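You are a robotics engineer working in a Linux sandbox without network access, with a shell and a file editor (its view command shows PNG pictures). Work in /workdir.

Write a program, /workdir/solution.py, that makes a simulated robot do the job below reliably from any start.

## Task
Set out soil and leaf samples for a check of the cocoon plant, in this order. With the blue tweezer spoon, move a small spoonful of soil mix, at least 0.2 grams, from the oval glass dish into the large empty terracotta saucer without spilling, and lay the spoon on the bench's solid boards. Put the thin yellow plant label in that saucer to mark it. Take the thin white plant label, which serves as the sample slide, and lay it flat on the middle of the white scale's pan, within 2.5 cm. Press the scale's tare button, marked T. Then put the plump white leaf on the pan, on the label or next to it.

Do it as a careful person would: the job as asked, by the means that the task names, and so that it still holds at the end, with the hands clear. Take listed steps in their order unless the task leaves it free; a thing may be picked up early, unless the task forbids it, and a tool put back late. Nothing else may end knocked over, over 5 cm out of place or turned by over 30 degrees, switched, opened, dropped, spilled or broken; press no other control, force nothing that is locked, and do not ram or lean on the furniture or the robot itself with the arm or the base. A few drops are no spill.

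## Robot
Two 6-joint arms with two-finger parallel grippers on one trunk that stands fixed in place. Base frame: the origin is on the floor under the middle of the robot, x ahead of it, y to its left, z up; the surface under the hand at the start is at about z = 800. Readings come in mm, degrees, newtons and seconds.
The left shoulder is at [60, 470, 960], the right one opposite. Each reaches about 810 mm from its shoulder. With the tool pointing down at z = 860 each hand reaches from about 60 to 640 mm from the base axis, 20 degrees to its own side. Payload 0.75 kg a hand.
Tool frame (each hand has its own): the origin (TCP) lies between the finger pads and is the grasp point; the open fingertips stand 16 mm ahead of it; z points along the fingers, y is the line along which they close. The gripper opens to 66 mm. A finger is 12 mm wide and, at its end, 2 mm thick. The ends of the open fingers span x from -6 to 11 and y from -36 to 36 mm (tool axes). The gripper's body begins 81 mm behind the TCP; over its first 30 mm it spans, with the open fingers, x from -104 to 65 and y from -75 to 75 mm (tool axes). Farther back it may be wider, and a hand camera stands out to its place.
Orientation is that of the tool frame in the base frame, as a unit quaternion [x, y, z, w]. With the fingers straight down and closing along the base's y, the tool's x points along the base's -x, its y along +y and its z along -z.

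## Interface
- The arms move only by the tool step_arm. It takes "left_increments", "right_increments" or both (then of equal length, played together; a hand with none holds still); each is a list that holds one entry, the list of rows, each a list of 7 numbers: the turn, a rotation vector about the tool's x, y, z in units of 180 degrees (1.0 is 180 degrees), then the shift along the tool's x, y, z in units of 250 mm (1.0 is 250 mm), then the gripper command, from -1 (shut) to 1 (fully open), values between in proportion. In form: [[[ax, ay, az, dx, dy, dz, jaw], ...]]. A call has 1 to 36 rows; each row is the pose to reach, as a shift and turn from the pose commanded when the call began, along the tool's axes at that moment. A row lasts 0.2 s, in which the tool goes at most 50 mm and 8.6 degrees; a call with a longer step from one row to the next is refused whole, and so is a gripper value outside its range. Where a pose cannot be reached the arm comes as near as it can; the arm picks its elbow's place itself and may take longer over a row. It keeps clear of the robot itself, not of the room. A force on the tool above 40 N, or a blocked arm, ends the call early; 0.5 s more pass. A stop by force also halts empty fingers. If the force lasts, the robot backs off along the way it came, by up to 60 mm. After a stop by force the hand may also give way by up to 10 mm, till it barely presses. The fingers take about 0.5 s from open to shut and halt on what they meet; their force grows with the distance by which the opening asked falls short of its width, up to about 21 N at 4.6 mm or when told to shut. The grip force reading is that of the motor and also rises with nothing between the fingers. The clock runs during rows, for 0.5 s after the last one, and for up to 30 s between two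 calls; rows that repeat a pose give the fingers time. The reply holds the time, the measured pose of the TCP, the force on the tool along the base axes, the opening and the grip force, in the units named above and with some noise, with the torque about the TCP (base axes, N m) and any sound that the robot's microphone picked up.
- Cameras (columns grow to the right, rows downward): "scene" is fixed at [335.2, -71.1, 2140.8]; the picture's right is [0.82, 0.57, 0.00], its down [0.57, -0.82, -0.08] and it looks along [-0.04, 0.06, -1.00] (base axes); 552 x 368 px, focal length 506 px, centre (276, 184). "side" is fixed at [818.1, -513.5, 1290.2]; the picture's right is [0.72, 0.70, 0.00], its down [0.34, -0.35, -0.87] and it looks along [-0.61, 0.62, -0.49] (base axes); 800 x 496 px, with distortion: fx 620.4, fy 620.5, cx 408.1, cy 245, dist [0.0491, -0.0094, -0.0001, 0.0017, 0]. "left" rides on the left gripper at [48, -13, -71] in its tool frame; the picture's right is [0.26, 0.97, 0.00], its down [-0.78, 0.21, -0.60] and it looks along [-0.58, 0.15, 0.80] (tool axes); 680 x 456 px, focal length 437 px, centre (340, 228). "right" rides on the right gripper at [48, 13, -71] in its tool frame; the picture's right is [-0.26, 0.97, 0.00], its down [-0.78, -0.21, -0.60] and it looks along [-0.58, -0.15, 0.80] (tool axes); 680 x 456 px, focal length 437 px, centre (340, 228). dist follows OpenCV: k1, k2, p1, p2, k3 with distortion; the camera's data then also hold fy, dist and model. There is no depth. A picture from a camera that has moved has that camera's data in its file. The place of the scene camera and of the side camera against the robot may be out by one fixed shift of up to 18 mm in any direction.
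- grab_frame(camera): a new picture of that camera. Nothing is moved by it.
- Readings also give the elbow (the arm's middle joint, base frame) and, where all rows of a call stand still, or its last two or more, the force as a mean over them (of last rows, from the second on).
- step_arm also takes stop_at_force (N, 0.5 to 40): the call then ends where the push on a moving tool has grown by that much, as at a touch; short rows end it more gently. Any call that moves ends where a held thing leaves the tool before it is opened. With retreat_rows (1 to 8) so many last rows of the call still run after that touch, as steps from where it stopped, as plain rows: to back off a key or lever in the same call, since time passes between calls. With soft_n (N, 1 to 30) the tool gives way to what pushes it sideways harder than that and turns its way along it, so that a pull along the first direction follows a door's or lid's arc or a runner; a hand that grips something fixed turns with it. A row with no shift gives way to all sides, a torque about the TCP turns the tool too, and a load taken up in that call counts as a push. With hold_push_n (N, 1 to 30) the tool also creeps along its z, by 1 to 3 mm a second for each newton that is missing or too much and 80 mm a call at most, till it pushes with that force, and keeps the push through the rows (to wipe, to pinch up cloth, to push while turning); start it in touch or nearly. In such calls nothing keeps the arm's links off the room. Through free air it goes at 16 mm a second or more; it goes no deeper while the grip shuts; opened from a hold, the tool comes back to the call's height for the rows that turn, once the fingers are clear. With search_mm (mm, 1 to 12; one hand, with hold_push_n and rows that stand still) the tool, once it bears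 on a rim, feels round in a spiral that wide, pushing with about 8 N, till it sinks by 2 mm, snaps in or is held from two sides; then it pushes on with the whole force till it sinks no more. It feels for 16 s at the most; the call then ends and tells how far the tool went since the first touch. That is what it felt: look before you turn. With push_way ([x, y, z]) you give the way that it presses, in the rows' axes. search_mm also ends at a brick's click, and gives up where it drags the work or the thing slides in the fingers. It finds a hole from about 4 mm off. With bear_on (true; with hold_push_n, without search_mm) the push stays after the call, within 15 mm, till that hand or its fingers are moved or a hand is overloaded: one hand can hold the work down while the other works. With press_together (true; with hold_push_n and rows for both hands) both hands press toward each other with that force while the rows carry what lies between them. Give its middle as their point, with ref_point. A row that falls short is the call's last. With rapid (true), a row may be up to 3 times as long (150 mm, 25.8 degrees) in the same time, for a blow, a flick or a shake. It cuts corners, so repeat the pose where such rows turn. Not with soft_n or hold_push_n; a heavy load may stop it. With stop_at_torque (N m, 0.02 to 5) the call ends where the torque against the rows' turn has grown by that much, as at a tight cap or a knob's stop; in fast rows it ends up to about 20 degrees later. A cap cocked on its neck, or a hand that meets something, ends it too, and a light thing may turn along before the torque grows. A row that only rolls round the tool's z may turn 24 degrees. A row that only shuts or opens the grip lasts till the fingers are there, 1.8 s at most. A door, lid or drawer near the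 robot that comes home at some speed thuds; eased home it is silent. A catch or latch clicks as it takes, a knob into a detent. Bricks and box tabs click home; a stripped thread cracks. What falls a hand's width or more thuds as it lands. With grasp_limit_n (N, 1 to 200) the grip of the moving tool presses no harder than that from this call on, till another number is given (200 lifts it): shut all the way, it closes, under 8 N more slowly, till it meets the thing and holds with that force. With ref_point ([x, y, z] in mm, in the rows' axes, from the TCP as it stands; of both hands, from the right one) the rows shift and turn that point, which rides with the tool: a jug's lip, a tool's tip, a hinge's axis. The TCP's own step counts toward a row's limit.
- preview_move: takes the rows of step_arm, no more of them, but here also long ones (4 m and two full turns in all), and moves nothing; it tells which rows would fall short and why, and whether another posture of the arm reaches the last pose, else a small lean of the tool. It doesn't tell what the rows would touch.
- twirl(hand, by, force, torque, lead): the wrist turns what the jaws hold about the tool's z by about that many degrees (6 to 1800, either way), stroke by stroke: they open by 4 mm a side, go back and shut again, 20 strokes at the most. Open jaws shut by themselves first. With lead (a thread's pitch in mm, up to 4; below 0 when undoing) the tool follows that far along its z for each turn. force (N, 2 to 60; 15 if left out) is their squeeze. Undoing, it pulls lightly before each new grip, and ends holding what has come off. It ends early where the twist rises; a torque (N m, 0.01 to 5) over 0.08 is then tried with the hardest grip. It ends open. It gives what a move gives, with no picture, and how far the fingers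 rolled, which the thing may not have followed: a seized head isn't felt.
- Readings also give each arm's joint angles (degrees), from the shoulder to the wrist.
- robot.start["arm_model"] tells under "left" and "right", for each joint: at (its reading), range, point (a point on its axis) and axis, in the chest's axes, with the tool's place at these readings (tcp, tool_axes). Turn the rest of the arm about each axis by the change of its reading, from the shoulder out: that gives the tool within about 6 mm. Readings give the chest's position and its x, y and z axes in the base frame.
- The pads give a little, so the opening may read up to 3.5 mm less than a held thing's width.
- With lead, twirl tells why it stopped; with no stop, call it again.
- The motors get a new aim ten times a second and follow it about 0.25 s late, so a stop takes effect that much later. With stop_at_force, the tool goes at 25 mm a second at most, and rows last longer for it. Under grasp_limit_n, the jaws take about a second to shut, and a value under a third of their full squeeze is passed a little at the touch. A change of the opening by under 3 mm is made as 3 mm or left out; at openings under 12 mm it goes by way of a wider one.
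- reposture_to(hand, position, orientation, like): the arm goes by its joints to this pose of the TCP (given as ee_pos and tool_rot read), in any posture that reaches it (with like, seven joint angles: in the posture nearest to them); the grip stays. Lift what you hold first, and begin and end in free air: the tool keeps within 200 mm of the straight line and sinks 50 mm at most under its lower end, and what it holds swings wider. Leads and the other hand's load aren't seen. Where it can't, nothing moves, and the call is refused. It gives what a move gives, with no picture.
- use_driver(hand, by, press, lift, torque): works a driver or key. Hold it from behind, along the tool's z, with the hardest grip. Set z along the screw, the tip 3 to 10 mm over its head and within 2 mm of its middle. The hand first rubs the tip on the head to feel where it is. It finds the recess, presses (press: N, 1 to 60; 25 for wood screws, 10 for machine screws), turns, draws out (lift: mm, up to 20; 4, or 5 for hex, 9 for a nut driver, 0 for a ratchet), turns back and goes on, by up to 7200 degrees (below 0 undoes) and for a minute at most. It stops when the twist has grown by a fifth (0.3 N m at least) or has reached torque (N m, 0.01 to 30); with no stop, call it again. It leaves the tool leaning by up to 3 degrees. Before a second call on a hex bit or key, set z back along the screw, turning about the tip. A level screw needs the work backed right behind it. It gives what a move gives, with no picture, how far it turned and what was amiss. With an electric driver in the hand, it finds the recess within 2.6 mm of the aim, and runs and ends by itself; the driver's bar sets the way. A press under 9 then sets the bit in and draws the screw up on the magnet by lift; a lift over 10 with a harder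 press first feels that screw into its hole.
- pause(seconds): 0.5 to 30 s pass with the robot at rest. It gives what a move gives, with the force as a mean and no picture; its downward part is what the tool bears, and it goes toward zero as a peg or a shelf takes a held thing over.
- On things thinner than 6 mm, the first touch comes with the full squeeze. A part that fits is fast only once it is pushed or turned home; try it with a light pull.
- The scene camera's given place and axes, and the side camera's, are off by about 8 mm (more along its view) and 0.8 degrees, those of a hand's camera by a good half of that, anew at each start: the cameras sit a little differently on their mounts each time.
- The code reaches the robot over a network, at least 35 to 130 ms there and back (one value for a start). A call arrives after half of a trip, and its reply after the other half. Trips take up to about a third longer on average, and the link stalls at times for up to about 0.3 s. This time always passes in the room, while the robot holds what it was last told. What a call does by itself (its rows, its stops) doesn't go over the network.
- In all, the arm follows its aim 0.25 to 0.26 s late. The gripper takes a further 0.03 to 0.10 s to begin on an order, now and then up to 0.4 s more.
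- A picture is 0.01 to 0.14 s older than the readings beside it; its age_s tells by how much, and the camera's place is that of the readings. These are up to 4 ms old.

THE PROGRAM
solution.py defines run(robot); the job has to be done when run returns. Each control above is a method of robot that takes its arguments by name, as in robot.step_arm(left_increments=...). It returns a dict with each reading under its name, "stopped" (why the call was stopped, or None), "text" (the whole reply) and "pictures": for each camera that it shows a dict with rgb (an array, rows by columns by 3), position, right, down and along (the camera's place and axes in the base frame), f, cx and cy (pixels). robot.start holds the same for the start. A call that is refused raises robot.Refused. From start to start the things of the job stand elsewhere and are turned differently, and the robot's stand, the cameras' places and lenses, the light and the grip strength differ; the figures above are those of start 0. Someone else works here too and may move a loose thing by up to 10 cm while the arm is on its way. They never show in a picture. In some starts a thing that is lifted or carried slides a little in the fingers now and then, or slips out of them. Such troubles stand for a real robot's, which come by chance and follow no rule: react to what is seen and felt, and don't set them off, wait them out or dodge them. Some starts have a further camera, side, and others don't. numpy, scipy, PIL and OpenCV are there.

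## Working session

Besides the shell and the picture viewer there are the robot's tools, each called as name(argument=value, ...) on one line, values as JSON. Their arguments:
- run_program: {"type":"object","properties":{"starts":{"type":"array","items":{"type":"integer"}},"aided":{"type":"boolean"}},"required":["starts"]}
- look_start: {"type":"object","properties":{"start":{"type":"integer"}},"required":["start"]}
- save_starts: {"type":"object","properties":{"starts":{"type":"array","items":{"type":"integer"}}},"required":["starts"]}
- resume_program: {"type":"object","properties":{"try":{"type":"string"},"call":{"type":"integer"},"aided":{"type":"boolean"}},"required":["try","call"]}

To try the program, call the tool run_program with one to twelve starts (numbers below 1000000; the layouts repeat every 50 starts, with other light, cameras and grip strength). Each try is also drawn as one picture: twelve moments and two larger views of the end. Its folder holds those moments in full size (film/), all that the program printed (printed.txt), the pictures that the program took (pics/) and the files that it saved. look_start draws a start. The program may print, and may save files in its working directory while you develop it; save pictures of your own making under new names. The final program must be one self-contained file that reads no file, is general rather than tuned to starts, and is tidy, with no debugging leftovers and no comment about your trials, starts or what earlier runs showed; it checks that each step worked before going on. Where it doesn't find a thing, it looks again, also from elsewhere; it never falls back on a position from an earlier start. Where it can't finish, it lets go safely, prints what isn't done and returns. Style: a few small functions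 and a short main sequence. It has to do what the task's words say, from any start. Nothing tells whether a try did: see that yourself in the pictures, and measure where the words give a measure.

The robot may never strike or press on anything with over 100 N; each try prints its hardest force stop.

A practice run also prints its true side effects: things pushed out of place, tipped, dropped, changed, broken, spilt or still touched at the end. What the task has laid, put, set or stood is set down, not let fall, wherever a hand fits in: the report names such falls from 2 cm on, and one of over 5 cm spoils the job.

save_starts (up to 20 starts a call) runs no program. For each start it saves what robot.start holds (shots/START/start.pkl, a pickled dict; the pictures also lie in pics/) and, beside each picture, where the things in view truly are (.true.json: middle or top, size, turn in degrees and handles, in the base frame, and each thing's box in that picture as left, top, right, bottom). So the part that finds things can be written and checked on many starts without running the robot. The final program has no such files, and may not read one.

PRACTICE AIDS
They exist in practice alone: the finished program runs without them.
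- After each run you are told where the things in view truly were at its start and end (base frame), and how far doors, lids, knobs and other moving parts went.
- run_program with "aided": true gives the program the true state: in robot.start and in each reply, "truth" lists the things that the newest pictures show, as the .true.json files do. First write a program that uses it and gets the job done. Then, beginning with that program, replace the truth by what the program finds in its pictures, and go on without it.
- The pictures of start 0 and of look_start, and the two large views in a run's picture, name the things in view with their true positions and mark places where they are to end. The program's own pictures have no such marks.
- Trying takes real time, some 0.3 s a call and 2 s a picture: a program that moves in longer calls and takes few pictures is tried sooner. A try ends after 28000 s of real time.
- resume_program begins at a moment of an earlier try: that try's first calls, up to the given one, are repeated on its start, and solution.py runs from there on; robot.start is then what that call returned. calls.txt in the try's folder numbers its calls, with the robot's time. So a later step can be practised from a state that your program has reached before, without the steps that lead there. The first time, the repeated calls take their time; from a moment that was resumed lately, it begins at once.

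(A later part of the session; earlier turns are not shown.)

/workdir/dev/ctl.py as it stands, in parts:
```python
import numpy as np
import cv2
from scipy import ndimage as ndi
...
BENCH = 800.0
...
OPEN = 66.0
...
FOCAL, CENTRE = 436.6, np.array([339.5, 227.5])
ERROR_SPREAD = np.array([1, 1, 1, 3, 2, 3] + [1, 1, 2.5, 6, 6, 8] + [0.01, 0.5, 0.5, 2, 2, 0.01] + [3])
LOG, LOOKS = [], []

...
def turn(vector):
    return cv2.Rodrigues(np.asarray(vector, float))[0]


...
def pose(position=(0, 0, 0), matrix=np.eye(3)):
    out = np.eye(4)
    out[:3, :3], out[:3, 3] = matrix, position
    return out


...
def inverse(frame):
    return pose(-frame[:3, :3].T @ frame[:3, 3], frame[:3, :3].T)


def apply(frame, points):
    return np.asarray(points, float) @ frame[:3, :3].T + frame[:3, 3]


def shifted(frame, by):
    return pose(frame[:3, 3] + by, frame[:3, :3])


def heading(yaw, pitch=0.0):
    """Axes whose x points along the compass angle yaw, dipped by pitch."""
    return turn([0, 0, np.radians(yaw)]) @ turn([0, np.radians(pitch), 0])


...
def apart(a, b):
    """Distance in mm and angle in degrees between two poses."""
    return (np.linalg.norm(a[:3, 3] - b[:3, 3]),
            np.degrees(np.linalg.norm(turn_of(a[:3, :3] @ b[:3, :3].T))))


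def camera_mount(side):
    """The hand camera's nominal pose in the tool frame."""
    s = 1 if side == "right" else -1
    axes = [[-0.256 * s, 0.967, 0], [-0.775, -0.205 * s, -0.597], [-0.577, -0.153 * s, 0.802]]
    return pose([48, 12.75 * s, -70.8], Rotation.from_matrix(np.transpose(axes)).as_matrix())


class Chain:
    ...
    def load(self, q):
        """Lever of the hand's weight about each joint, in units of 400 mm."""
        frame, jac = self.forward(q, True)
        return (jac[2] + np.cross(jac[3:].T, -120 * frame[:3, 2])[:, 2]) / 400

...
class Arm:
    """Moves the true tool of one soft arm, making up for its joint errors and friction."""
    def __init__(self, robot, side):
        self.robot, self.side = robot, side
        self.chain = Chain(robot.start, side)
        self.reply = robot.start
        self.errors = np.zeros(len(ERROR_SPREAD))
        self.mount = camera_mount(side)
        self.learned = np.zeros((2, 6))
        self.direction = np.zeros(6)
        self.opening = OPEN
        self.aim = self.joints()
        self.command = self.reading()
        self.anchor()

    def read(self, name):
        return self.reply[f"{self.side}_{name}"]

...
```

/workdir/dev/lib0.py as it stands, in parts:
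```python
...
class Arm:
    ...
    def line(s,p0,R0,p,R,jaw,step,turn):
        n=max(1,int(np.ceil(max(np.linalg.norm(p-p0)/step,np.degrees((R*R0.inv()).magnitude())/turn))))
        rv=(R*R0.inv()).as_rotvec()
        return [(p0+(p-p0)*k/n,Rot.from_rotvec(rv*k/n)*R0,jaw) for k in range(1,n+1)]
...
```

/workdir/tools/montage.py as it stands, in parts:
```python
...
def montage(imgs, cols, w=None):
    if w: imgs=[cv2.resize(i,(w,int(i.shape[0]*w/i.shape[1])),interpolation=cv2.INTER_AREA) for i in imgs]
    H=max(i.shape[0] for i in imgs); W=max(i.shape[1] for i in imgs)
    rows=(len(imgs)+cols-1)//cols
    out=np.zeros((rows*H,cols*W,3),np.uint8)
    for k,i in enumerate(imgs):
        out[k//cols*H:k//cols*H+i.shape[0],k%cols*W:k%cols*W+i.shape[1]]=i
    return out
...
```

View /workdir/view/a.png

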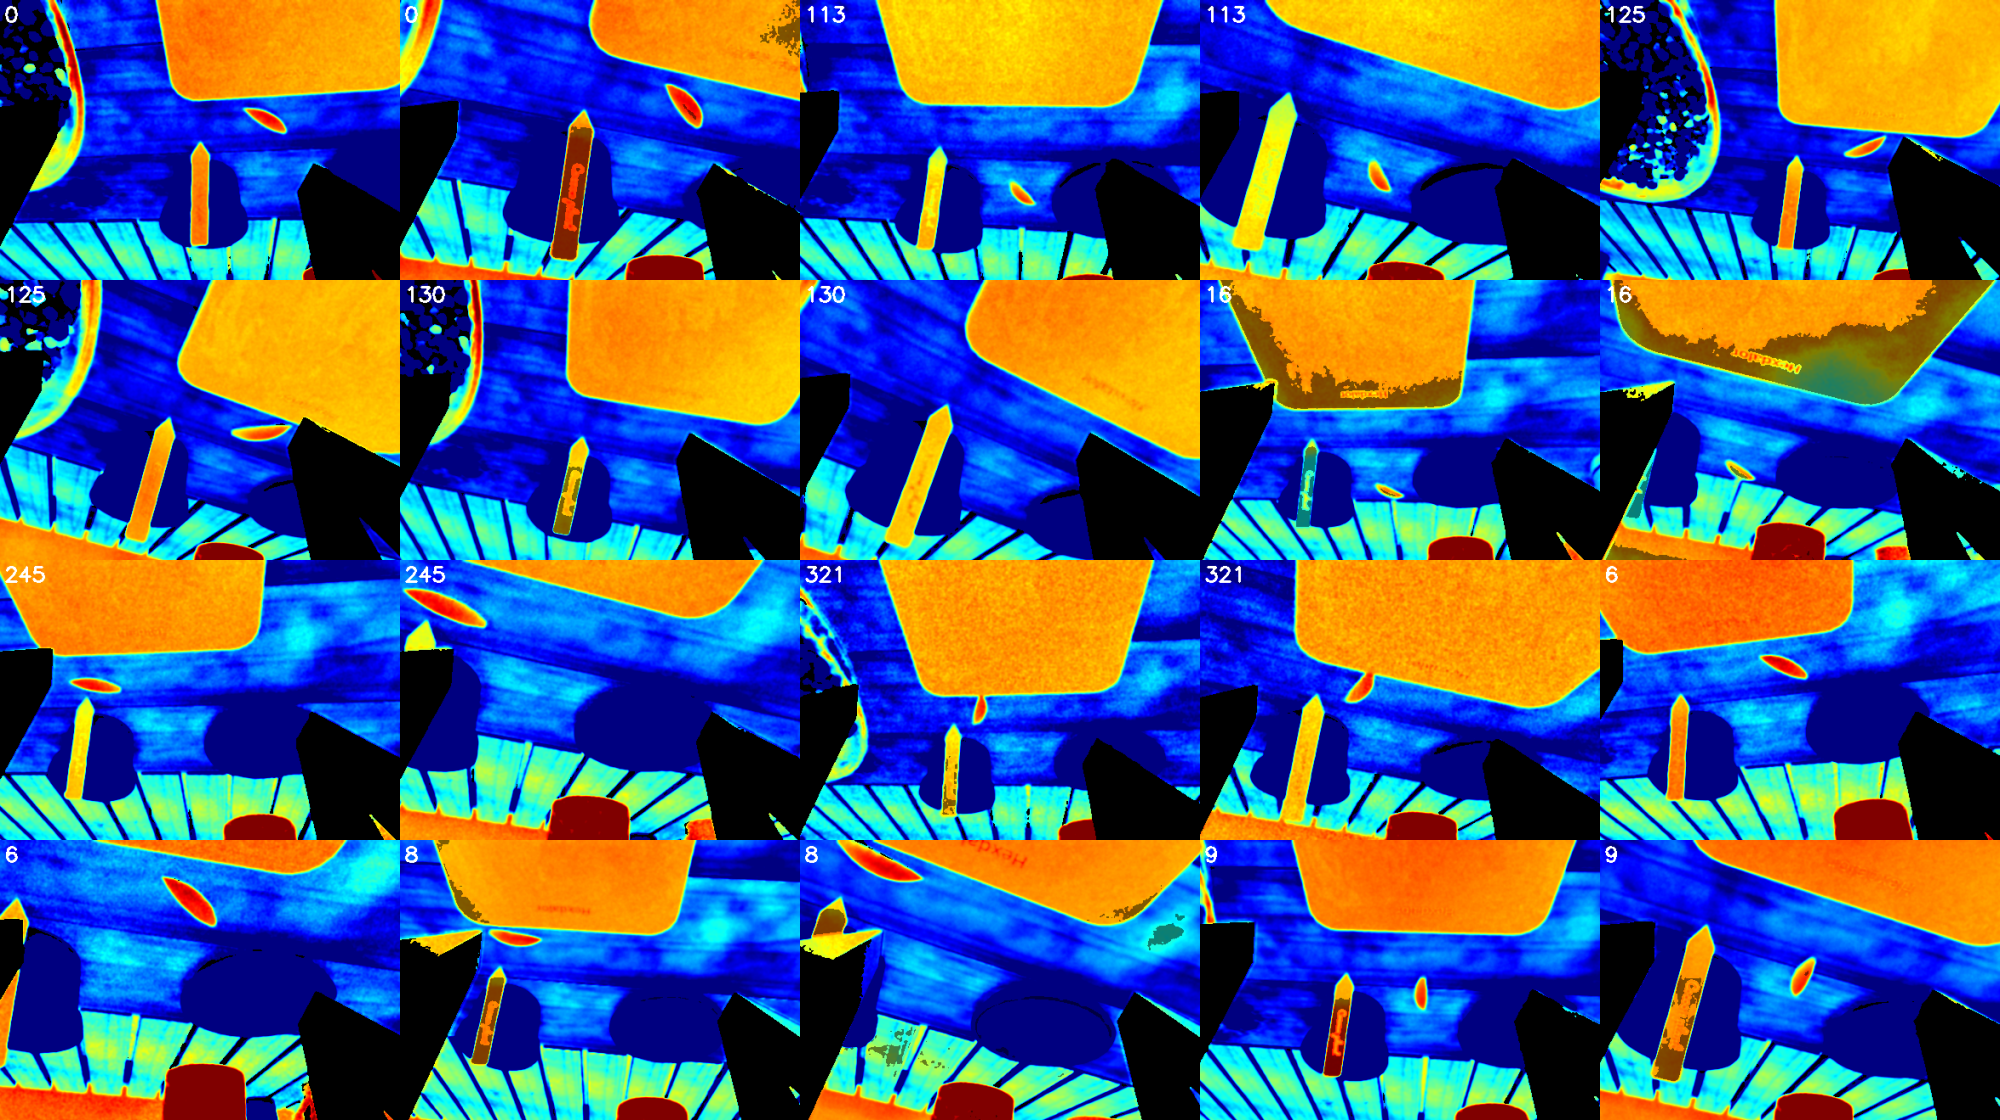

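```bash
cd /workdir && cat > dev/see.py <<'E'


# ---------------------------------------------------------------- shapes, as lists of convex parts

def ring(rx, ry, z, x=0.0, y=0.0, count=32):
    angle = np.linspace(0, 2 * np.pi, count, endpoint=False)
    return np.c_[x + rx * np.cos(angle), y + ry * np.sin(angle), np.full(count, z)]


def lathe(*profile):
    return np.concatenate([ring(radius, radius, z) for radius, z in profile])


def bar(*sections):
    """Corners of a body with the cross-sections (x, y from, y to, z from, z to)."""
    return np.array([[x, y, z] for x, *span in sections for y in span[:2] for z in span[2:]], float)


def finger_parts(gap):
    wedge = np.array([[-5, 0.1, 16], [5, 0.1, 16], [-5, 1.7, 16], [5, 1.7, 16],
                      [-29.3, 6.8, -54], [18.8, 6.8, -54], [-29.3, 33.5, -54], [18.8, 33.5, -54]])
    knuckle = bar((15, 5, 27, -62, -36), (24, 6, 30, -60, -47), (26, 6, 30, -57, -51))
    return [(part + [0, gap / 2, 0]) * [1, s, 1] for part in (wedge, knuckle) for s in (1, -1)]


LABEL = [bar((-50, 0, 0, -0.5, 0.5), (-37, -8, 8, -0.5, 0.5), (50, -8, 8, -0.5, 0.5))]
SPOON = [bar((-6, -3.7, 3.7, -4, 4), (30, -3.7, 3.7, -4, 4)),
         bar((28, -3.7, 3.7, -4, 4), (42, -8.5, 8.5, -4, 4), (62, -8.5, 8.5, -4, 4), (71, -5, 5, -4, 0)),
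         bar((-72, 8, 9.5, -2, 2), (-4, 0, 3.7, -4, 4)), bar((-72, -9.5, -8, -2, 2), (-4, -3.7, 0, -4, 4))]
SCALE = [np.concatenate([ring(20, 20, z, x, y, 16) for x in (-89.6, 89.6) for y in (-64.6, 64.6) for z in (15, 17.8)])]
LEAF = [np.array([[x, r * np.cos(a), r * np.sin(a)] for a in np.arange(8) * np.pi / 4
                  for x, r in ((-23.5, 0.5), (-14, 4), (0, 5.2), (14, 4), (23.5, 0.5))])]

Kind = namedtuple("Kind", "colour parts height pitch turns")
KINDS = {
    "saucer": Kind("clay", [lathe((67.7, 19.5), (68, 17.7), (58.4, 0))], 0, 0, 0),
    "small saucer": Kind("clay", [lathe((57, 17.8), (57.9, 15.1), (48.3, 0))], 0, 0, 0),
    "pot": Kind("clay", [lathe((41, 60.5), (41, 48)), lathe((37.5, 48), (31.3, 1))], 0, 0, 0),
    "spoon": Kind("blue", SPOON, 5, 0, 2),
    "yellow label": Kind("yellow", LABEL, 61, 0, 2),
    "scale": Kind("white", SCALE, 0, 0, 1),
    "button": Kind("dark", [lathe((10, 18), (10, 20.5))], 0, 0, 0),
    "white label": Kind("white", LABEL, 48.5, -76, 1),
    "leaf": Kind("white", LEAF, 5, 0, 1),
    "soil": Kind("grainy", [ring(130, 88, 0)], 40, 0, 1),
}


def project(camera, points):
    local = apply(inverse(camera), points)
    return local[..., :2] / np.maximum(local[..., 2:], 3) * FOCAL + CENTRE


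def rays(camera, pixels):
    flat = (np.asarray(pixels, float) - CENTRE) / FOCAL
    return flat @ camera[:3, :2].T + camera[:3, 2]


def hit(camera, pixels, height=0.0):
    """Where the pixels' rays meet the level plane at that height over the bench."""
    ray = rays(camera, pixels)
    return camera[:3, 3] + ray * (BENCH + height - camera[2, 3]) / np.minimum(ray[..., 2:], -1e-3)


def hulls(camera, parts):
    corners = [project(camera, part) for part in parts]
    return [c[cv2.convexHull(c.astype(np.float32), returnPoints=False)[:, 0]] for c in corners]


def silhouette(camera, parts, grow=0):
    """Mask of the parts as a camera at that pose in their frame shows them."""
    mask = np.zeros(PIXELS.shape[:2], np.uint8)
    for hull in hulls(camera, parts):
        cv2.fillPoly(mask, [np.round(8 * hull).astype(np.int32)], 1, shift=3)
    return cv2.dilate(mask, disc(grow)) > 0


def outside(camera, parts, pixels):
    """How far each pixel lies outside the parts' silhouette."""
    distances = []
    for hull in hulls(camera, parts):
        edge = np.roll(hull, -1, 0) - hull
        normal = edge[:, ::-1] * [1, -1] / (np.hypot(*edge.T)[:, None] + 1e-9)
        distances.append((pixels @ normal.T - (hull * normal).sum(1)).max(1))
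    return np.min(distances, 0)


def disc(radius):
    return cv2.getStructuringElement(cv2.MORPH_ELLIPSE, (2 * radius + 1, 2 * radius + 1))


def nudged(frame, six):
    """The frame turned about its own origin (degrees) and shifted (mm), along the outer axes."""
    return pose(frame[:3, 3] + six[3:], turn(np.radians(six[:3])) @ frame[:3, :3])


def fit(camera, parts, edge, frame, spread, slacks=(12, 4, 1.2)):
    """Moves frame, about as far as spread allows each way, till the parts' silhouette meets the edge."""
    spread = np.array(spread, float)
    basis = np.diag(spread)[spread > 0]

    def misfit(x, slack):
        return np.r_[soften(outside(inverse(nudged(frame, x @ basis)) @ camera, parts, edge), slack), x]

    x = np.zeros(len(basis))
    for slack in slacks:
        x = least_squares(misfit, x + 1e-3, args=(slack,), method="lm", max_nfev=60, xtol=1e-3, ftol=1e-3).x
    return nudged(frame, x @ basis)


def soften(misfit, slack):
    """Leaves misfits under slack as they are and takes the weight off larger ones."""
    return np.sign(misfit) * slack * np.sqrt(np.log1p((misfit / slack) ** 2))


# ---------------------------------------------------------------- one picture

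Blob = namedtuple("Blob", "mask edge")
Sighting = namedtuple("Sighting", "name frame match edge view")


class View:
    """A picture of a hand camera and the motor angles at which it was taken."""

    def __init__(self, arm, rgb, q, gap):
        self.arm, self.rgb, self.q, self.gap = arm, rgb, q, gap

    def camera(self):
        return self.arm.camera(self.q)

    def free(self):
        """The pixels that the fingers leave free."""
        return ~silhouette(self.arm.mount, finger_parts(self.gap), 4)

    def colour(self, name):
        """A map that is above zero where the picture has that colour, judged against the wood."""
        smooth = cv2.GaussianBlur(self.rgb.astype(np.float32), (0, 0), 0.8)
        r, g, b = np.log((smooth + 6) / (self.arm.wood + 6)).transpose(2, 0, 1).astype(np.float32)
        if name == "clay":
            return r - g - 0.25
        if name == "blue":
            return b - r - 0.55
        if name == "yellow":
            return np.minimum(g - b - 0.3, 0.12 - (r - g))
        if name == "white":
            white = np.maximum(b - r - 0.11, (smooth.min(2) - 247) / 100)
            return np.minimum(white, np.minimum(g + 0.8, 0.45 - (b - r)))
        if name == "dark":
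            return cv2.morphologyEx(g, cv2.MORPH_CLOSE, np.ones((101, 101))) - g - 0.55
        if name == "grainy":
            grain = np.abs(g - cv2.medianBlur(g, 5)) + np.abs(cv2.Laplacian(g, cv2.CV_32F))
            return cv2.medianBlur(cv2.GaussianBlur(grain, (0, 0), 5), 5) - 0.04
        return np.minimum(0.07 - np.abs(r - g), np.minimum(0.1 - np.abs(b - r), g + 0.7))

    def blobs(self, score, free):
        """The patches where score is positive, each with points on the part of its edge that is free."""
        inner = cv2.erode(free.astype(np.uint8), disc(2), borderValue=0, borderType=cv2.BORDER_CONSTANT) > 0
        fine = cv2.resize(np.where(free, score, -1).astype(np.float32), None, fx=3, fy=3) > 0
        fine = cv2.morphologyEx(fine.astype(np.uint8), cv2.MORPH_OPEN, disc(1))
        for contour in cv2.findContours(fine, cv2.RETR_EXTERNAL, cv2.CHAIN_APPROX_NONE)[0]:
            if cv2.contourArea(contour) > 9 * 60:
                points = (contour[:, 0] - 1) / 3
                mask = cv2.fillPoly(np.zeros(free.shape, np.uint8), [np.round(8 * points).astype(np.int32)], 1, shift=3)
                edge = points[inner[tuple(np.round(points).astype(int).T[::-1])]]
                if len(edge) > 40:
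                    yield Blob(mask > 0, edge[::max(2, len(edge) // 80)])

    def find(self, name, free=None, least=0.7):
        """Where the picture shows things of that kind, the best match first."""
        kind, camera, found = KINDS[name], self.camera(), []
        free = self.free() if free is None else free
        middle = np.concatenate(kind.parts).mean(0)[2] + kind.height
        for blob in self.blobs(self.colour(kind.colour), free):
            spots = hit(camera, PIXELS[blob.mask], middle)[:, :2]
            centre = np.median(spots, 0)
            if np.any(centre < BOARDS[0]) or np.any(centre > BOARDS[1]):
                continue
            along = np.linalg.eigh(np.cov(spots.T))[1][:, 1]
            along = centre - camera[:2, 3] if kind.pitch else along
            for flip in range(max(kind.turns, 1)):
                yaw = np.degrees(np.arctan2(along[1], along[0])) + 180 * flip
                frame = pose([*centre, BENCH + kind.height], heading(yaw, kind.pitch))
                if 0.3 < blob.mask.sum() / (1 + (silhouette(inverse(frame) @ camera, kind.parts) & free).sum()) < 2:
                    frame = fit(camera, kind.parts, blob.edge, frame, [0, 0, 90 * bool(kind.turns), 100, 100, 0])
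                    found.append(self.sighting(name, frame, blob, free))
        return sorted((f for f in found if f.match > least), key=lambda f: -f.match)

    def sighting(self, name, frame, blob, free):
        """Scores by overlap how well a thing at frame explains the blob."""
        parts, camera = KINDS[name].parts, inverse(frame) @ self.camera()
        shown = silhouette(camera, parts) & free
        whole = sum(cv2.contourArea(hull.astype(np.float32)) for hull in hulls(camera, parts[:2]))
        overlap = (shown & blob.mask).sum() / (shown | blob.mask).sum()
        close = np.abs(outside(camera, parts, blob.edge)) < 3
        return Sighting(name, frame, overlap * min(1, 2.5 * shown.sum() / (whole + 1)), blob.edge[close], self)

    def seams(self):
        """Two pixels on each of the dark joints between the boards."""
        camera = self.camera()
        grey = cv2.GaussianBlur(np.log(self.rgb.astype(np.float32).mean(2) + 10), (0, 0), 0.8)
        wood = cv2.medianBlur(((self.colour("wood") > 0) & self.free()).astype(np.uint8), 13)
        ridge = cv2.morphologyEx(grey, cv2.MORPH_BLACKHAT, np.ones((9, 9))) > 0.06
        pixels = PIXELS[ridge & (cv2.erode(wood, disc(5)) > 0)]
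        pixels = pixels[rays(camera, pixels)[:, 2] < -0.3]
        along = project(camera, hit(camera, pixels) + [0, 1, 0]) - pixels
        across = along[:, ::-1] * [1, -1] / np.hypot(*along.T)[:, None]
        a, b, c = (ndi.map_coordinates(grey, (pixels + k * across).T[::-1], order=1, mode="nearest") for k in (-1, 0, 1))
        pixels = (pixels + across * (0.5 * (a - c) / (a - 2 * b + c + 1e-9))[:, None])[(b <= a) & (b < c)]
        lines = []
        while len(pixels) > 60:
            x, y, _ = hit(camera, pixels).T
            offsets = x - np.arange(-0.2, 0.2, 0.004)[:, None] * (y - y.mean())
            offsets = (offsets - offsets.min()).astype(int)
            votes = np.array([np.convolve(np.bincount(row, minlength=offsets.max() + 3), [1, 1, 1], "same") for row in offsets])
            row, offset = np.unravel_index(votes.argmax(), votes.shape)
            on = near = np.abs(offsets[row] - offset) <= 1
            if on.sum() < 60:
                break
            for width in (2, 1.2, 0.8):
                middle = pixels[on].mean(0)
                axes = np.linalg.eigh(np.cov(pixels[on].T))[1]
                off, length = ((pixels - middle) @ axes).T
                on = np.abs(off) < max(width, np.sort(np.abs(off))[5])
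            if on.sum() > 60:
                lines.append(middle + np.outer(length[on].mean() + np.array([-1, 1]) * length[on].std(), axes[:, 1]))
            pixels = pixels[(np.abs(off) > 5) & ~near]
        return lines


# ---------------------------------------------------------------- calibration

def learn_wood(arm, views):
    """Takes the warmer of the pale colours on the bench as the wood's."""
    colours = np.concatenate([cv2.blur(view.rgb, (3, 3))[:230:4, ::4].reshape(-1, 3) for view in views]) + 1.0
    warmth = np.log(colours[:, 0] / colours[:, 2])
    pale = (colours.min(1) > 0.55 * np.percentile(colours.min(1), 80)) & (np.abs(warmth - 0.15) < 0.3)
    low, high = np.percentile(warmth[pale], [60, 85])
    arm.wood = np.median(colours[pale & (warmth > low) & (warmth < high)], 0)


def learn_fingers(arm, views):
    """Finds how the camera sits against the fingertips, which stay dark in all pictures."""
    still = np.sort([view.rgb.mean(2) for view in views], 0)[-len(views) // 4]
    level = (np.percentile(still, 60) + np.percentile(still, 15)) / 2
    blobs = views[0].blobs(level - still, np.ones(still.shape, bool))
    edge = np.concatenate([blob.edge for blob in blobs if blob.mask.sum() > 5000])
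    parts = finger_parts(OPEN)[:2]
    frame = fit(arm.mount, parts, edge, np.eye(4), [0.5, 0.5, 0.5, 8, 8, 8], (30, 10, 3, 1))
    arm.mount = inverse(frame) @ arm.mount
    return np.median(np.abs(outside(arm.mount, parts, edge)))
E
python3 - <<'E'
import re
s=open('/workdir/dev/ctl.py').read()
s=s.replace("import numpy as np\n","from collections import namedtuple\n\nimport numpy as np\n",1)
s=s.replace("LOG, LOOKS = [], []","PIXELS = np.mgrid[:456, :680][::-1].transpose(1, 2, 0).astype(float)\nBOARDS = np.array([[180, -520], [780, 520]])\nLOG, LOOKS = [], []")
s=s.replace("pose([48, 12.75 * s, -70.8]","pose([48, 12.75 * s, -70.8]")
s=s.replace("self.mount = camera_mount(side)","self.mount = shifted(camera_mount(side), [-3.5, 0, 0])")
open('/workdir/dev/ctl.py','w').write(s)
E
cat > dev/load.py <<'E'
import glob,sys,time,pickle
sys.path.insert(0,'/workdir/tools'); from montage import montage
class Fake:
    def __init__(s,start): s.start=start
    def reposture_to(s,**k): return s.start
def load_start(n): return pickle.load(open(f'shots/{n}/start.pkl','rb'))
np.set_printoptions(precision=1,suppress=True,linewidth=200)
def surveys(pat='runs/009_start*/survey.pkl',sides=('right','left')):
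    for f in sorted(glob.glob(pat)):
        st,L,G=pickle.load(open(f,'rb'))
        truth={}
        for t in st['truth']+[t for l in L for t in l['truth']]:
            if 'centre' in t: truth.setdefault((t['name'],t['centre'][1]>50 if t['name'] in('plant label','little terracotta pot') else 0),t)
        for side in sides:
            A=Arm(Fake(st),side); V=[View(A,l['pic']['rgb'],l['q'],66) for l in L if l['side']==side]
            yield f.split('start')[1].split('/')[0],A,V,truth
def draw(v,found=(),lines=()):
    im=v.rgb[...,::-1].copy(); fr=v.free(); im[~fr]=im[~fr]//2+np.uint8([60,0,0])
    for f in found:
        for h in hulls(inverse(f.frame)@v.camera(),KINDS[f.name].parts): cv2.polylines(im,[np.round(h*8).astype(np.int32)],True,(0,160,0),1,cv2.LINE_AA,3)
        p=project(v.camera(),f.frame[:3,3]).astype(int); cv2.putText(im,f'{f.name} {f.match:.2f}',(int(p[0])-30,int(p[1])),0,.6,(255,0,0),2)
    for l in lines: cv2.line(im,tuple(map(int,l[0])),tuple(map(int,l[1])),(0,0,255),2)
    return im
E
cat > /tmp/t.py <<'E'
for f in('ctl','see','load'): exec(open(f'dev/{f}.py').read())
ims=[]
for n,A,V,T in surveys():
    learn_wood(A,V); e=learn_fingers(A,V); t=time.time(); S=[v.seams() for v in V]
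    print(n,A.side,A.mount[:3,3]-camera_mount(A.side)[:3,3],round(e,2),[len(s) for s in S],round(time.time()-t,1))
    if n in('130',): ims+=[draw(v,lines=s) for v,s in zip(V,S)]
cv2.imwrite('view/a.png',montage(ims,5,380))
E
python3 /tmp/t.py
```

```text
0 right [-6.7 -3.8  1.8] 0.15 [4, 3, 4, 3, 4, 2, 4, 3, 3, 3] 0.3
0 left [-1.9 -1.8  2.3] 0.17 [4, 3, 3, 3, 2, 1, 3, 3, 2, 2] 0.3
113 right [ -0.3   3.3 -10.3] 0.16 [4, 3, 3, 3, 4, 2, 5, 3, 3, 4] 0.3
113 left [-4.7  0.9  7.5] 0.19 [4, 3, 4, 3, 3, 1, 3, 3, 2, 2] 0.3
125 right [-8.5 -1.   6.9] 0.2 [4, 3, 4, 3, 4, 2, 3, 4, 3, 3] 0.3
125 left [-6.3  2.   0.5] 0.23 [4, 3, 4, 3, 3, 1, 3, 3, 3, 2] 0.3
130 right [-1.6 -0.7  3.5] 0.18 [4, 3, 5, 3, 3, 2, 4, 3, 3, 3] 0.4
130 left [ 0.6  1.7 -4.8] 0.17 [3, 3, 5, 1, 0, 1, 3, 1, 0, 2] 0.3
16 right [-8.1 -0.1  4.6] 0.17 [4, 1, 3, 3, 4, 1, 4, 4, 3, 3] 0.3
16 left [ 1.8 -4.2 -6.4] 0.17 [4, 3, 5, 3, 3, 3, 5, 4, 3, 3] 0.3
245 right [-4.6 -3.   6.1] 0.14 [4, 4, 3, 3, 4, 2, 4, 3, 2, 4] 0.4
245 left [-5.1 -0.3  1.7] 0.17 [4, 3, 3, 3, 2, 2, 4, 3, 2, 3] 0.3
321 right [-5.1  0.5 -5.4] 0.19 [4, 3, 3, 3, 3, 2, 4, 4, 3, 3] 0.3
321 left [ 6.4 -1.8 -0.2] 0.15 [4, 3, 4, 3, 4, 2, 4, 4, 3, 2] 0.3
6 right [ 2.8  2.3 -5.9] 0.18 [4, 3, 3, 3, 4, 2, 5, 3, 2, 3] 0.3
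6 left [-8.6  3.  11.2] 0.19 [4, 3, 4, 3, 3, 2, 4, 3, 2, 4] 0.3
8 right [-5.2  1.1  2.5] 0.21 [4, 3, 3, 3, 4, 2, 4, 3, 2, 3] 0.4
8 left [-4.4 -7.1  1. ] 0.18 [4, 3, 2, 3, 3, 2, 4, 3, 3, 3] 0.3
9 right [-5.4  2.9 -7.6] 0.17 [4, 4, 2, 2, 4, 2, 4, 3, 1, 5] 0.3
9 left [-7.5 -1.9  8. ] 0.21 [4, 3, 4, 3, 3, 2, 3, 3, 2, 2] 0.3
```

View /workdir/view/a.png

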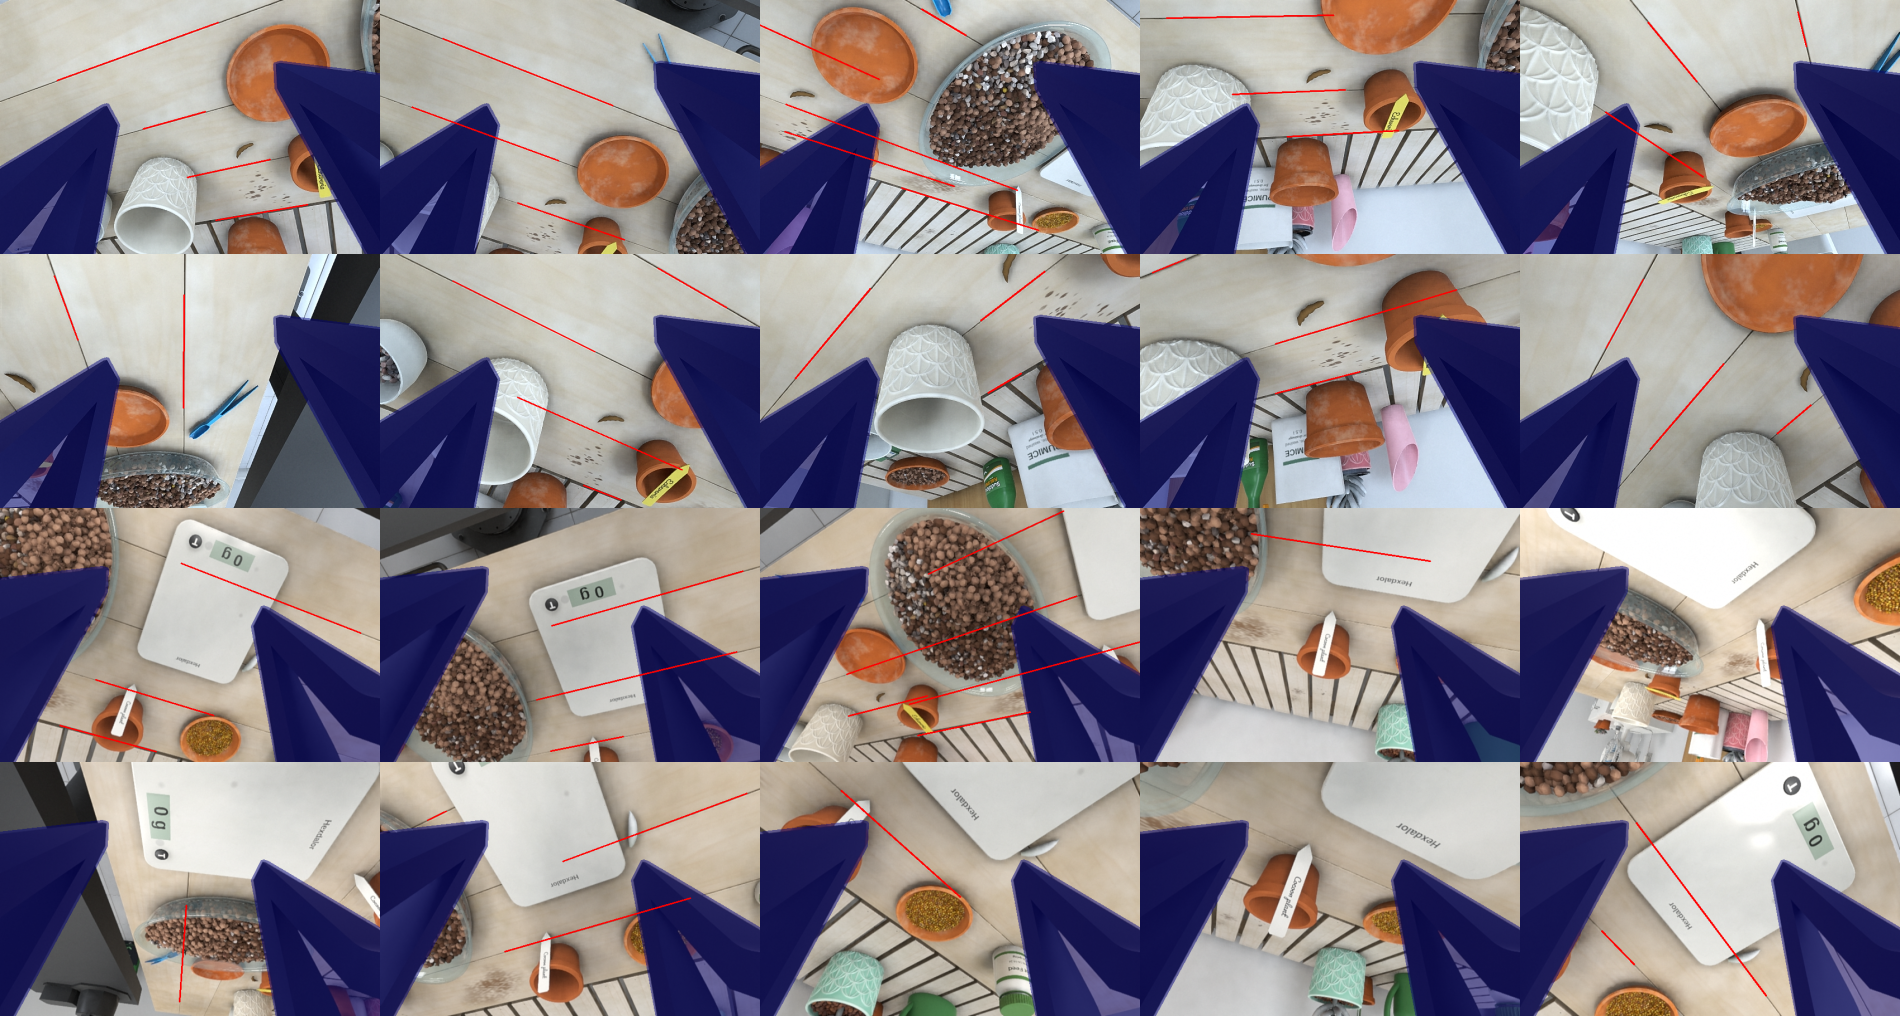

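```bash
cd /workdir && python3 - <<'E'
s=open('/workdir/dev/see.py').read()
s=s.replace("""        wood = cv2.medianBlur(((self.colour("wood") > 0) & self.free()).astype(np.uint8), 13)
        ridge = cv2.morphologyEx(grey, cv2.MORPH_BLACKHAT, np.ones((9, 9))) > 0.06
        pixels = PIXELS[ridge & (cv2.erode(wood, disc(5)) > 0)]
""","""        wood = cv2.medianBlur(((self.colour("wood") > 0) & self.free()).astype(np.uint8), 13)
        wood = cv2.erode(wood, disc(5)) > 0
        if wood.sum() < 1000:
            return []
        ridge = cv2.morphologyEx(grey, cv2.MORPH_BLACKHAT, np.ones((9, 9)))
        pixels = PIXELS[wood & (ridge > 0.018 + 3 * np.median(ridge[wood]))]
""")
s+='''

def seam_misfit(camera, pixels, x):
    """How far in pixels the two points lie from the seam that runs along y at x."""
    normal = np.cross([0, 1, 0], [x, 0, BENCH] - camera[:3, 3])
    return rays(camera, pixels) @ normal * FOCAL / np.hypot(*(normal @ camera[:3, :2]))


def group(sightings, within):
    """Gathers the sightings that show the same thing at the same place, the best attested first."""
    groups = []
    for seen in sorted(sightings, key=lambda s: -s.match):
        same = [g for g in groups if g[0].name == seen.name and apart(g[0].frame, seen.frame)[0] < within]
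        if same:
            same[0].append(seen)
        else:
            groups.append([seen])
    return sorted(groups, key=lambda g: -sum(s.match for s in g))


def adjust(arm, seams, groups, slacks):
    """Finds the arm's errors that make all pictures agree on the seams and on the things' outlines."""
    views = list(dict.fromkeys([view for view, _ in seams] + [seen.view for g in groups for seen in g]))
    places = np.array([hit(view.camera(), line)[:, 0].mean() for view, line in seams])
    phase = np.angle(np.exp(2j * np.pi * places / BOARD).sum()) * BOARD / (2 * np.pi)
    numbers = np.round((places - phase) / BOARD)
    count = len(ERROR_SPREAD)

    def misfit(x, slack):
        cameras = {view: arm.camera(view.q, x[:count] * ERROR_SPREAD) for view in views}
        pieces = [x[:count], x[count:] / 100]
        for (view, line), number in zip(seams, numbers):
            place = phase + x[count] + number * BOARD if groups else hit(cameras[view], line)[:, 0].mean()
            pieces.append(soften(seam_misfit(cameras[view], line, place), slack) * SW)
        for sightings, (yaw, dx, dy) in zip(groups, x[count + 1:].reshape(-1, 3)):
            local = inverse(nudged(sightings[0].frame, np.array([0, 0, yaw, dx, dy, 0])))
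            for seen in sightings:
                off = outside(local @ cameras[seen.view], KINDS[seen.name].parts, seen.edge[::2])
                pieces.append(soften(off, slack) * EW)
        return np.concatenate(pieces)

    x = np.r_[arm.errors / ERROR_SPREAD, np.zeros(1 + 3 * len(groups))] + 1e-3
    for slack in slacks:
        result = least_squares(misfit, x, args=(slack,), method="lm", max_nfev=8 * len(x), xtol=1e-3, ftol=1e-3)
        x = result.x
    arm.errors = x[:count] * ERROR_SPREAD
    return result
BOARD=120; SW=1.5; EW=0.3
'''
open('/workdir/dev/see.py','w').write(s)
E
cat > /tmp/t.py <<'E'
for f in('ctl','see','load'): exec(open(f'dev/{f}.py').read())
ims=[]
NAMES={'right':['saucer','pot','spoon','yellow label','soil'],'left':['scale','button','pot','small saucer','white label','leaf']}
for n,A,V,T in surveys():
    if n not in sys.argv[1:]: continue
    learn_wood(A,V); learn_fingers(A,V); t=time.time(); S=[(v,l) for v in V for l in v.seams()]
    r=adjust(A,S,[],(8,2)); print(n,A.side,len(S),A.errors,time.time()-t)
    F=[[f for k in NAMES[A.side] for f in v.find(k,least=.5)] for v in V]; print(time.time()-t)
    for g in group(sum(F,[]),40): print('   ',g[0].name,len(g),np.mean([f.frame[:2,3] for f in g],0),np.std([f.frame[:2,3] for f in g],0),np.round([100*f.match for f in g]))
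    ims+=[draw(v,f,[l for w,l in S if w is v]) for v,f in zip(V,F)]
cv2.imwrite('view/a.png',montage(ims,5,400))
E
python3 /tmp/t.py 130
```

```text
130 right 40 [ 0.5  0.2  0.2 -1.7 -0.4  3.1 -0.4 -0.4  2.2  0.   0.  -0.   0.  -0.4 -0.  -0.5  0.5  0.  -0. ] 1.6660637855529785
3.020272731781006
    saucer 8 [ 428.3 -162.3] [1.6 0.9] [99. 98. 98. 98. 98. 98. 78. 52.]
    yellow label 8 [ 577.6 -134. ] [13.3  1.2] [92. 90. 90. 89. 83. 83. 61. 56.]
    pot 7 [ 414.8 -188.8] [13.3 13.5] [83. 76. 69. 62. 59. 58. 54.]
    pot 6 [ 566.7 -132.9] [0.8 0.6] [96. 90. 82. 75. 59. 56.]
    saucer 4 [ 591.9 -119. ] [ 4.8 12.2] [71. 59. 56. 52.]
    saucer 2 [ 761.  -260.2] [2.  6.4] [86. 85.]
    pot 2 [613.3 210. ] [1.8 3. ] [79. 78.]
    spoon 2 [ 280.  -151.8] [1.9 3.1] [85. 64.]
    pot 2 [ 733.7 -264.2] [ 0.5 14.4] [74. 74.]
    yellow label 2 [705.7 347.7] [1.8 4.5] [57. 52.]
    saucer 1 [631.9 386.7] [0. 0.] [69.]
    pot 1 [ 399.8 -162.4] [0. 0.] [63.]
    pot 1 [568.9 308.2] [0. 0.] [61.]
    soil 1 [ 769.9 -297.9] [0. 0.] [53.]
130 left 19 [-1.  -0.2 -0.2  6.1  1.1  3.7  0.7 -0.1 -2.6  0.  -0.  -0.   0.  -0.1  0.   0.3 -0.3  0.   0. ] 1.2578282356262207
4.217044115066528
    white label 8 [569.1 209.4] [5.  2.7] [97. 94. 93. 88. 88. 88. 78. 74.]
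    scale 7 [388.5 282.8] [9.5 8.2] [99. 98. 98. 98. 97. 77. 69.]
    small saucer 5 [620.2 377.6] [3.5 2.2] [98. 98. 96. 89. 57.]
    button 6 [299.5 224.3] [3.7 1.4] [71. 71. 67. 67. 65. 59.]
    leaf 4 [446.7 382.6] [1.8 2. ] [84. 81. 80. 78.]
    pot 2 [598.4 361.6] [3.5 7.8] [77. 77.]
    pot 2 [613.  209.9] [0.7 0.6] [76. 76.]
    leaf 2 [574.9 209.4] [5.1 2.8] [87. 59.]
    small saucer 2 [645.5 205.4] [3.1 4.4] [62. 58.]
    small saucer 1 [ 740.1 -264.4] [0. 0.] [89.]
    small saucer 1 [ 428.7 -161.7] [0. 0.] [78.]
    pot 1 [ 715.7 -257. ] [0. 0.] [74.]
    small saucer 1 [ 592.6 -222.9] [0. 0.] [74.]
    pot 1 [ 406.4 -139.9] [0. 0.] [72.]
    button 1 [ 536.6 -476.3] [0. 0.] [64.]
    white label 1 [424.8 382.1] [0. 0.] [63.]
    leaf 1 [200.3 312.8] [0. 0.] [63.]
    pot 1 [ 558.4 -138.1] [0. 0.] [62.]
    leaf 1 [552.  -80.5] [0. 0.] [62.]
    button 1 [573.8 225.8] [0. 0.] [60.]
    button 1 [180.8 422.3] [0. 0.] [60.]
    leaf 1 [306.5  79.8] [0. 0.] [56.]
    leaf 1 [455.5  67.1] [0. 0.] [55.]
    button 1 [ 572.7 -268.7] [0. 0.] [55.]
    small saucer 1 [ 579.2 -125.7] [0. 0.] [53.]
    button 1 [620.2 359.3] [0. 0.] [52.]
    button 1 [201.1 257.9] [0. 0.] [52.]
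    white label 1 [197.9 126.9] [0. 0.] [52.]
```

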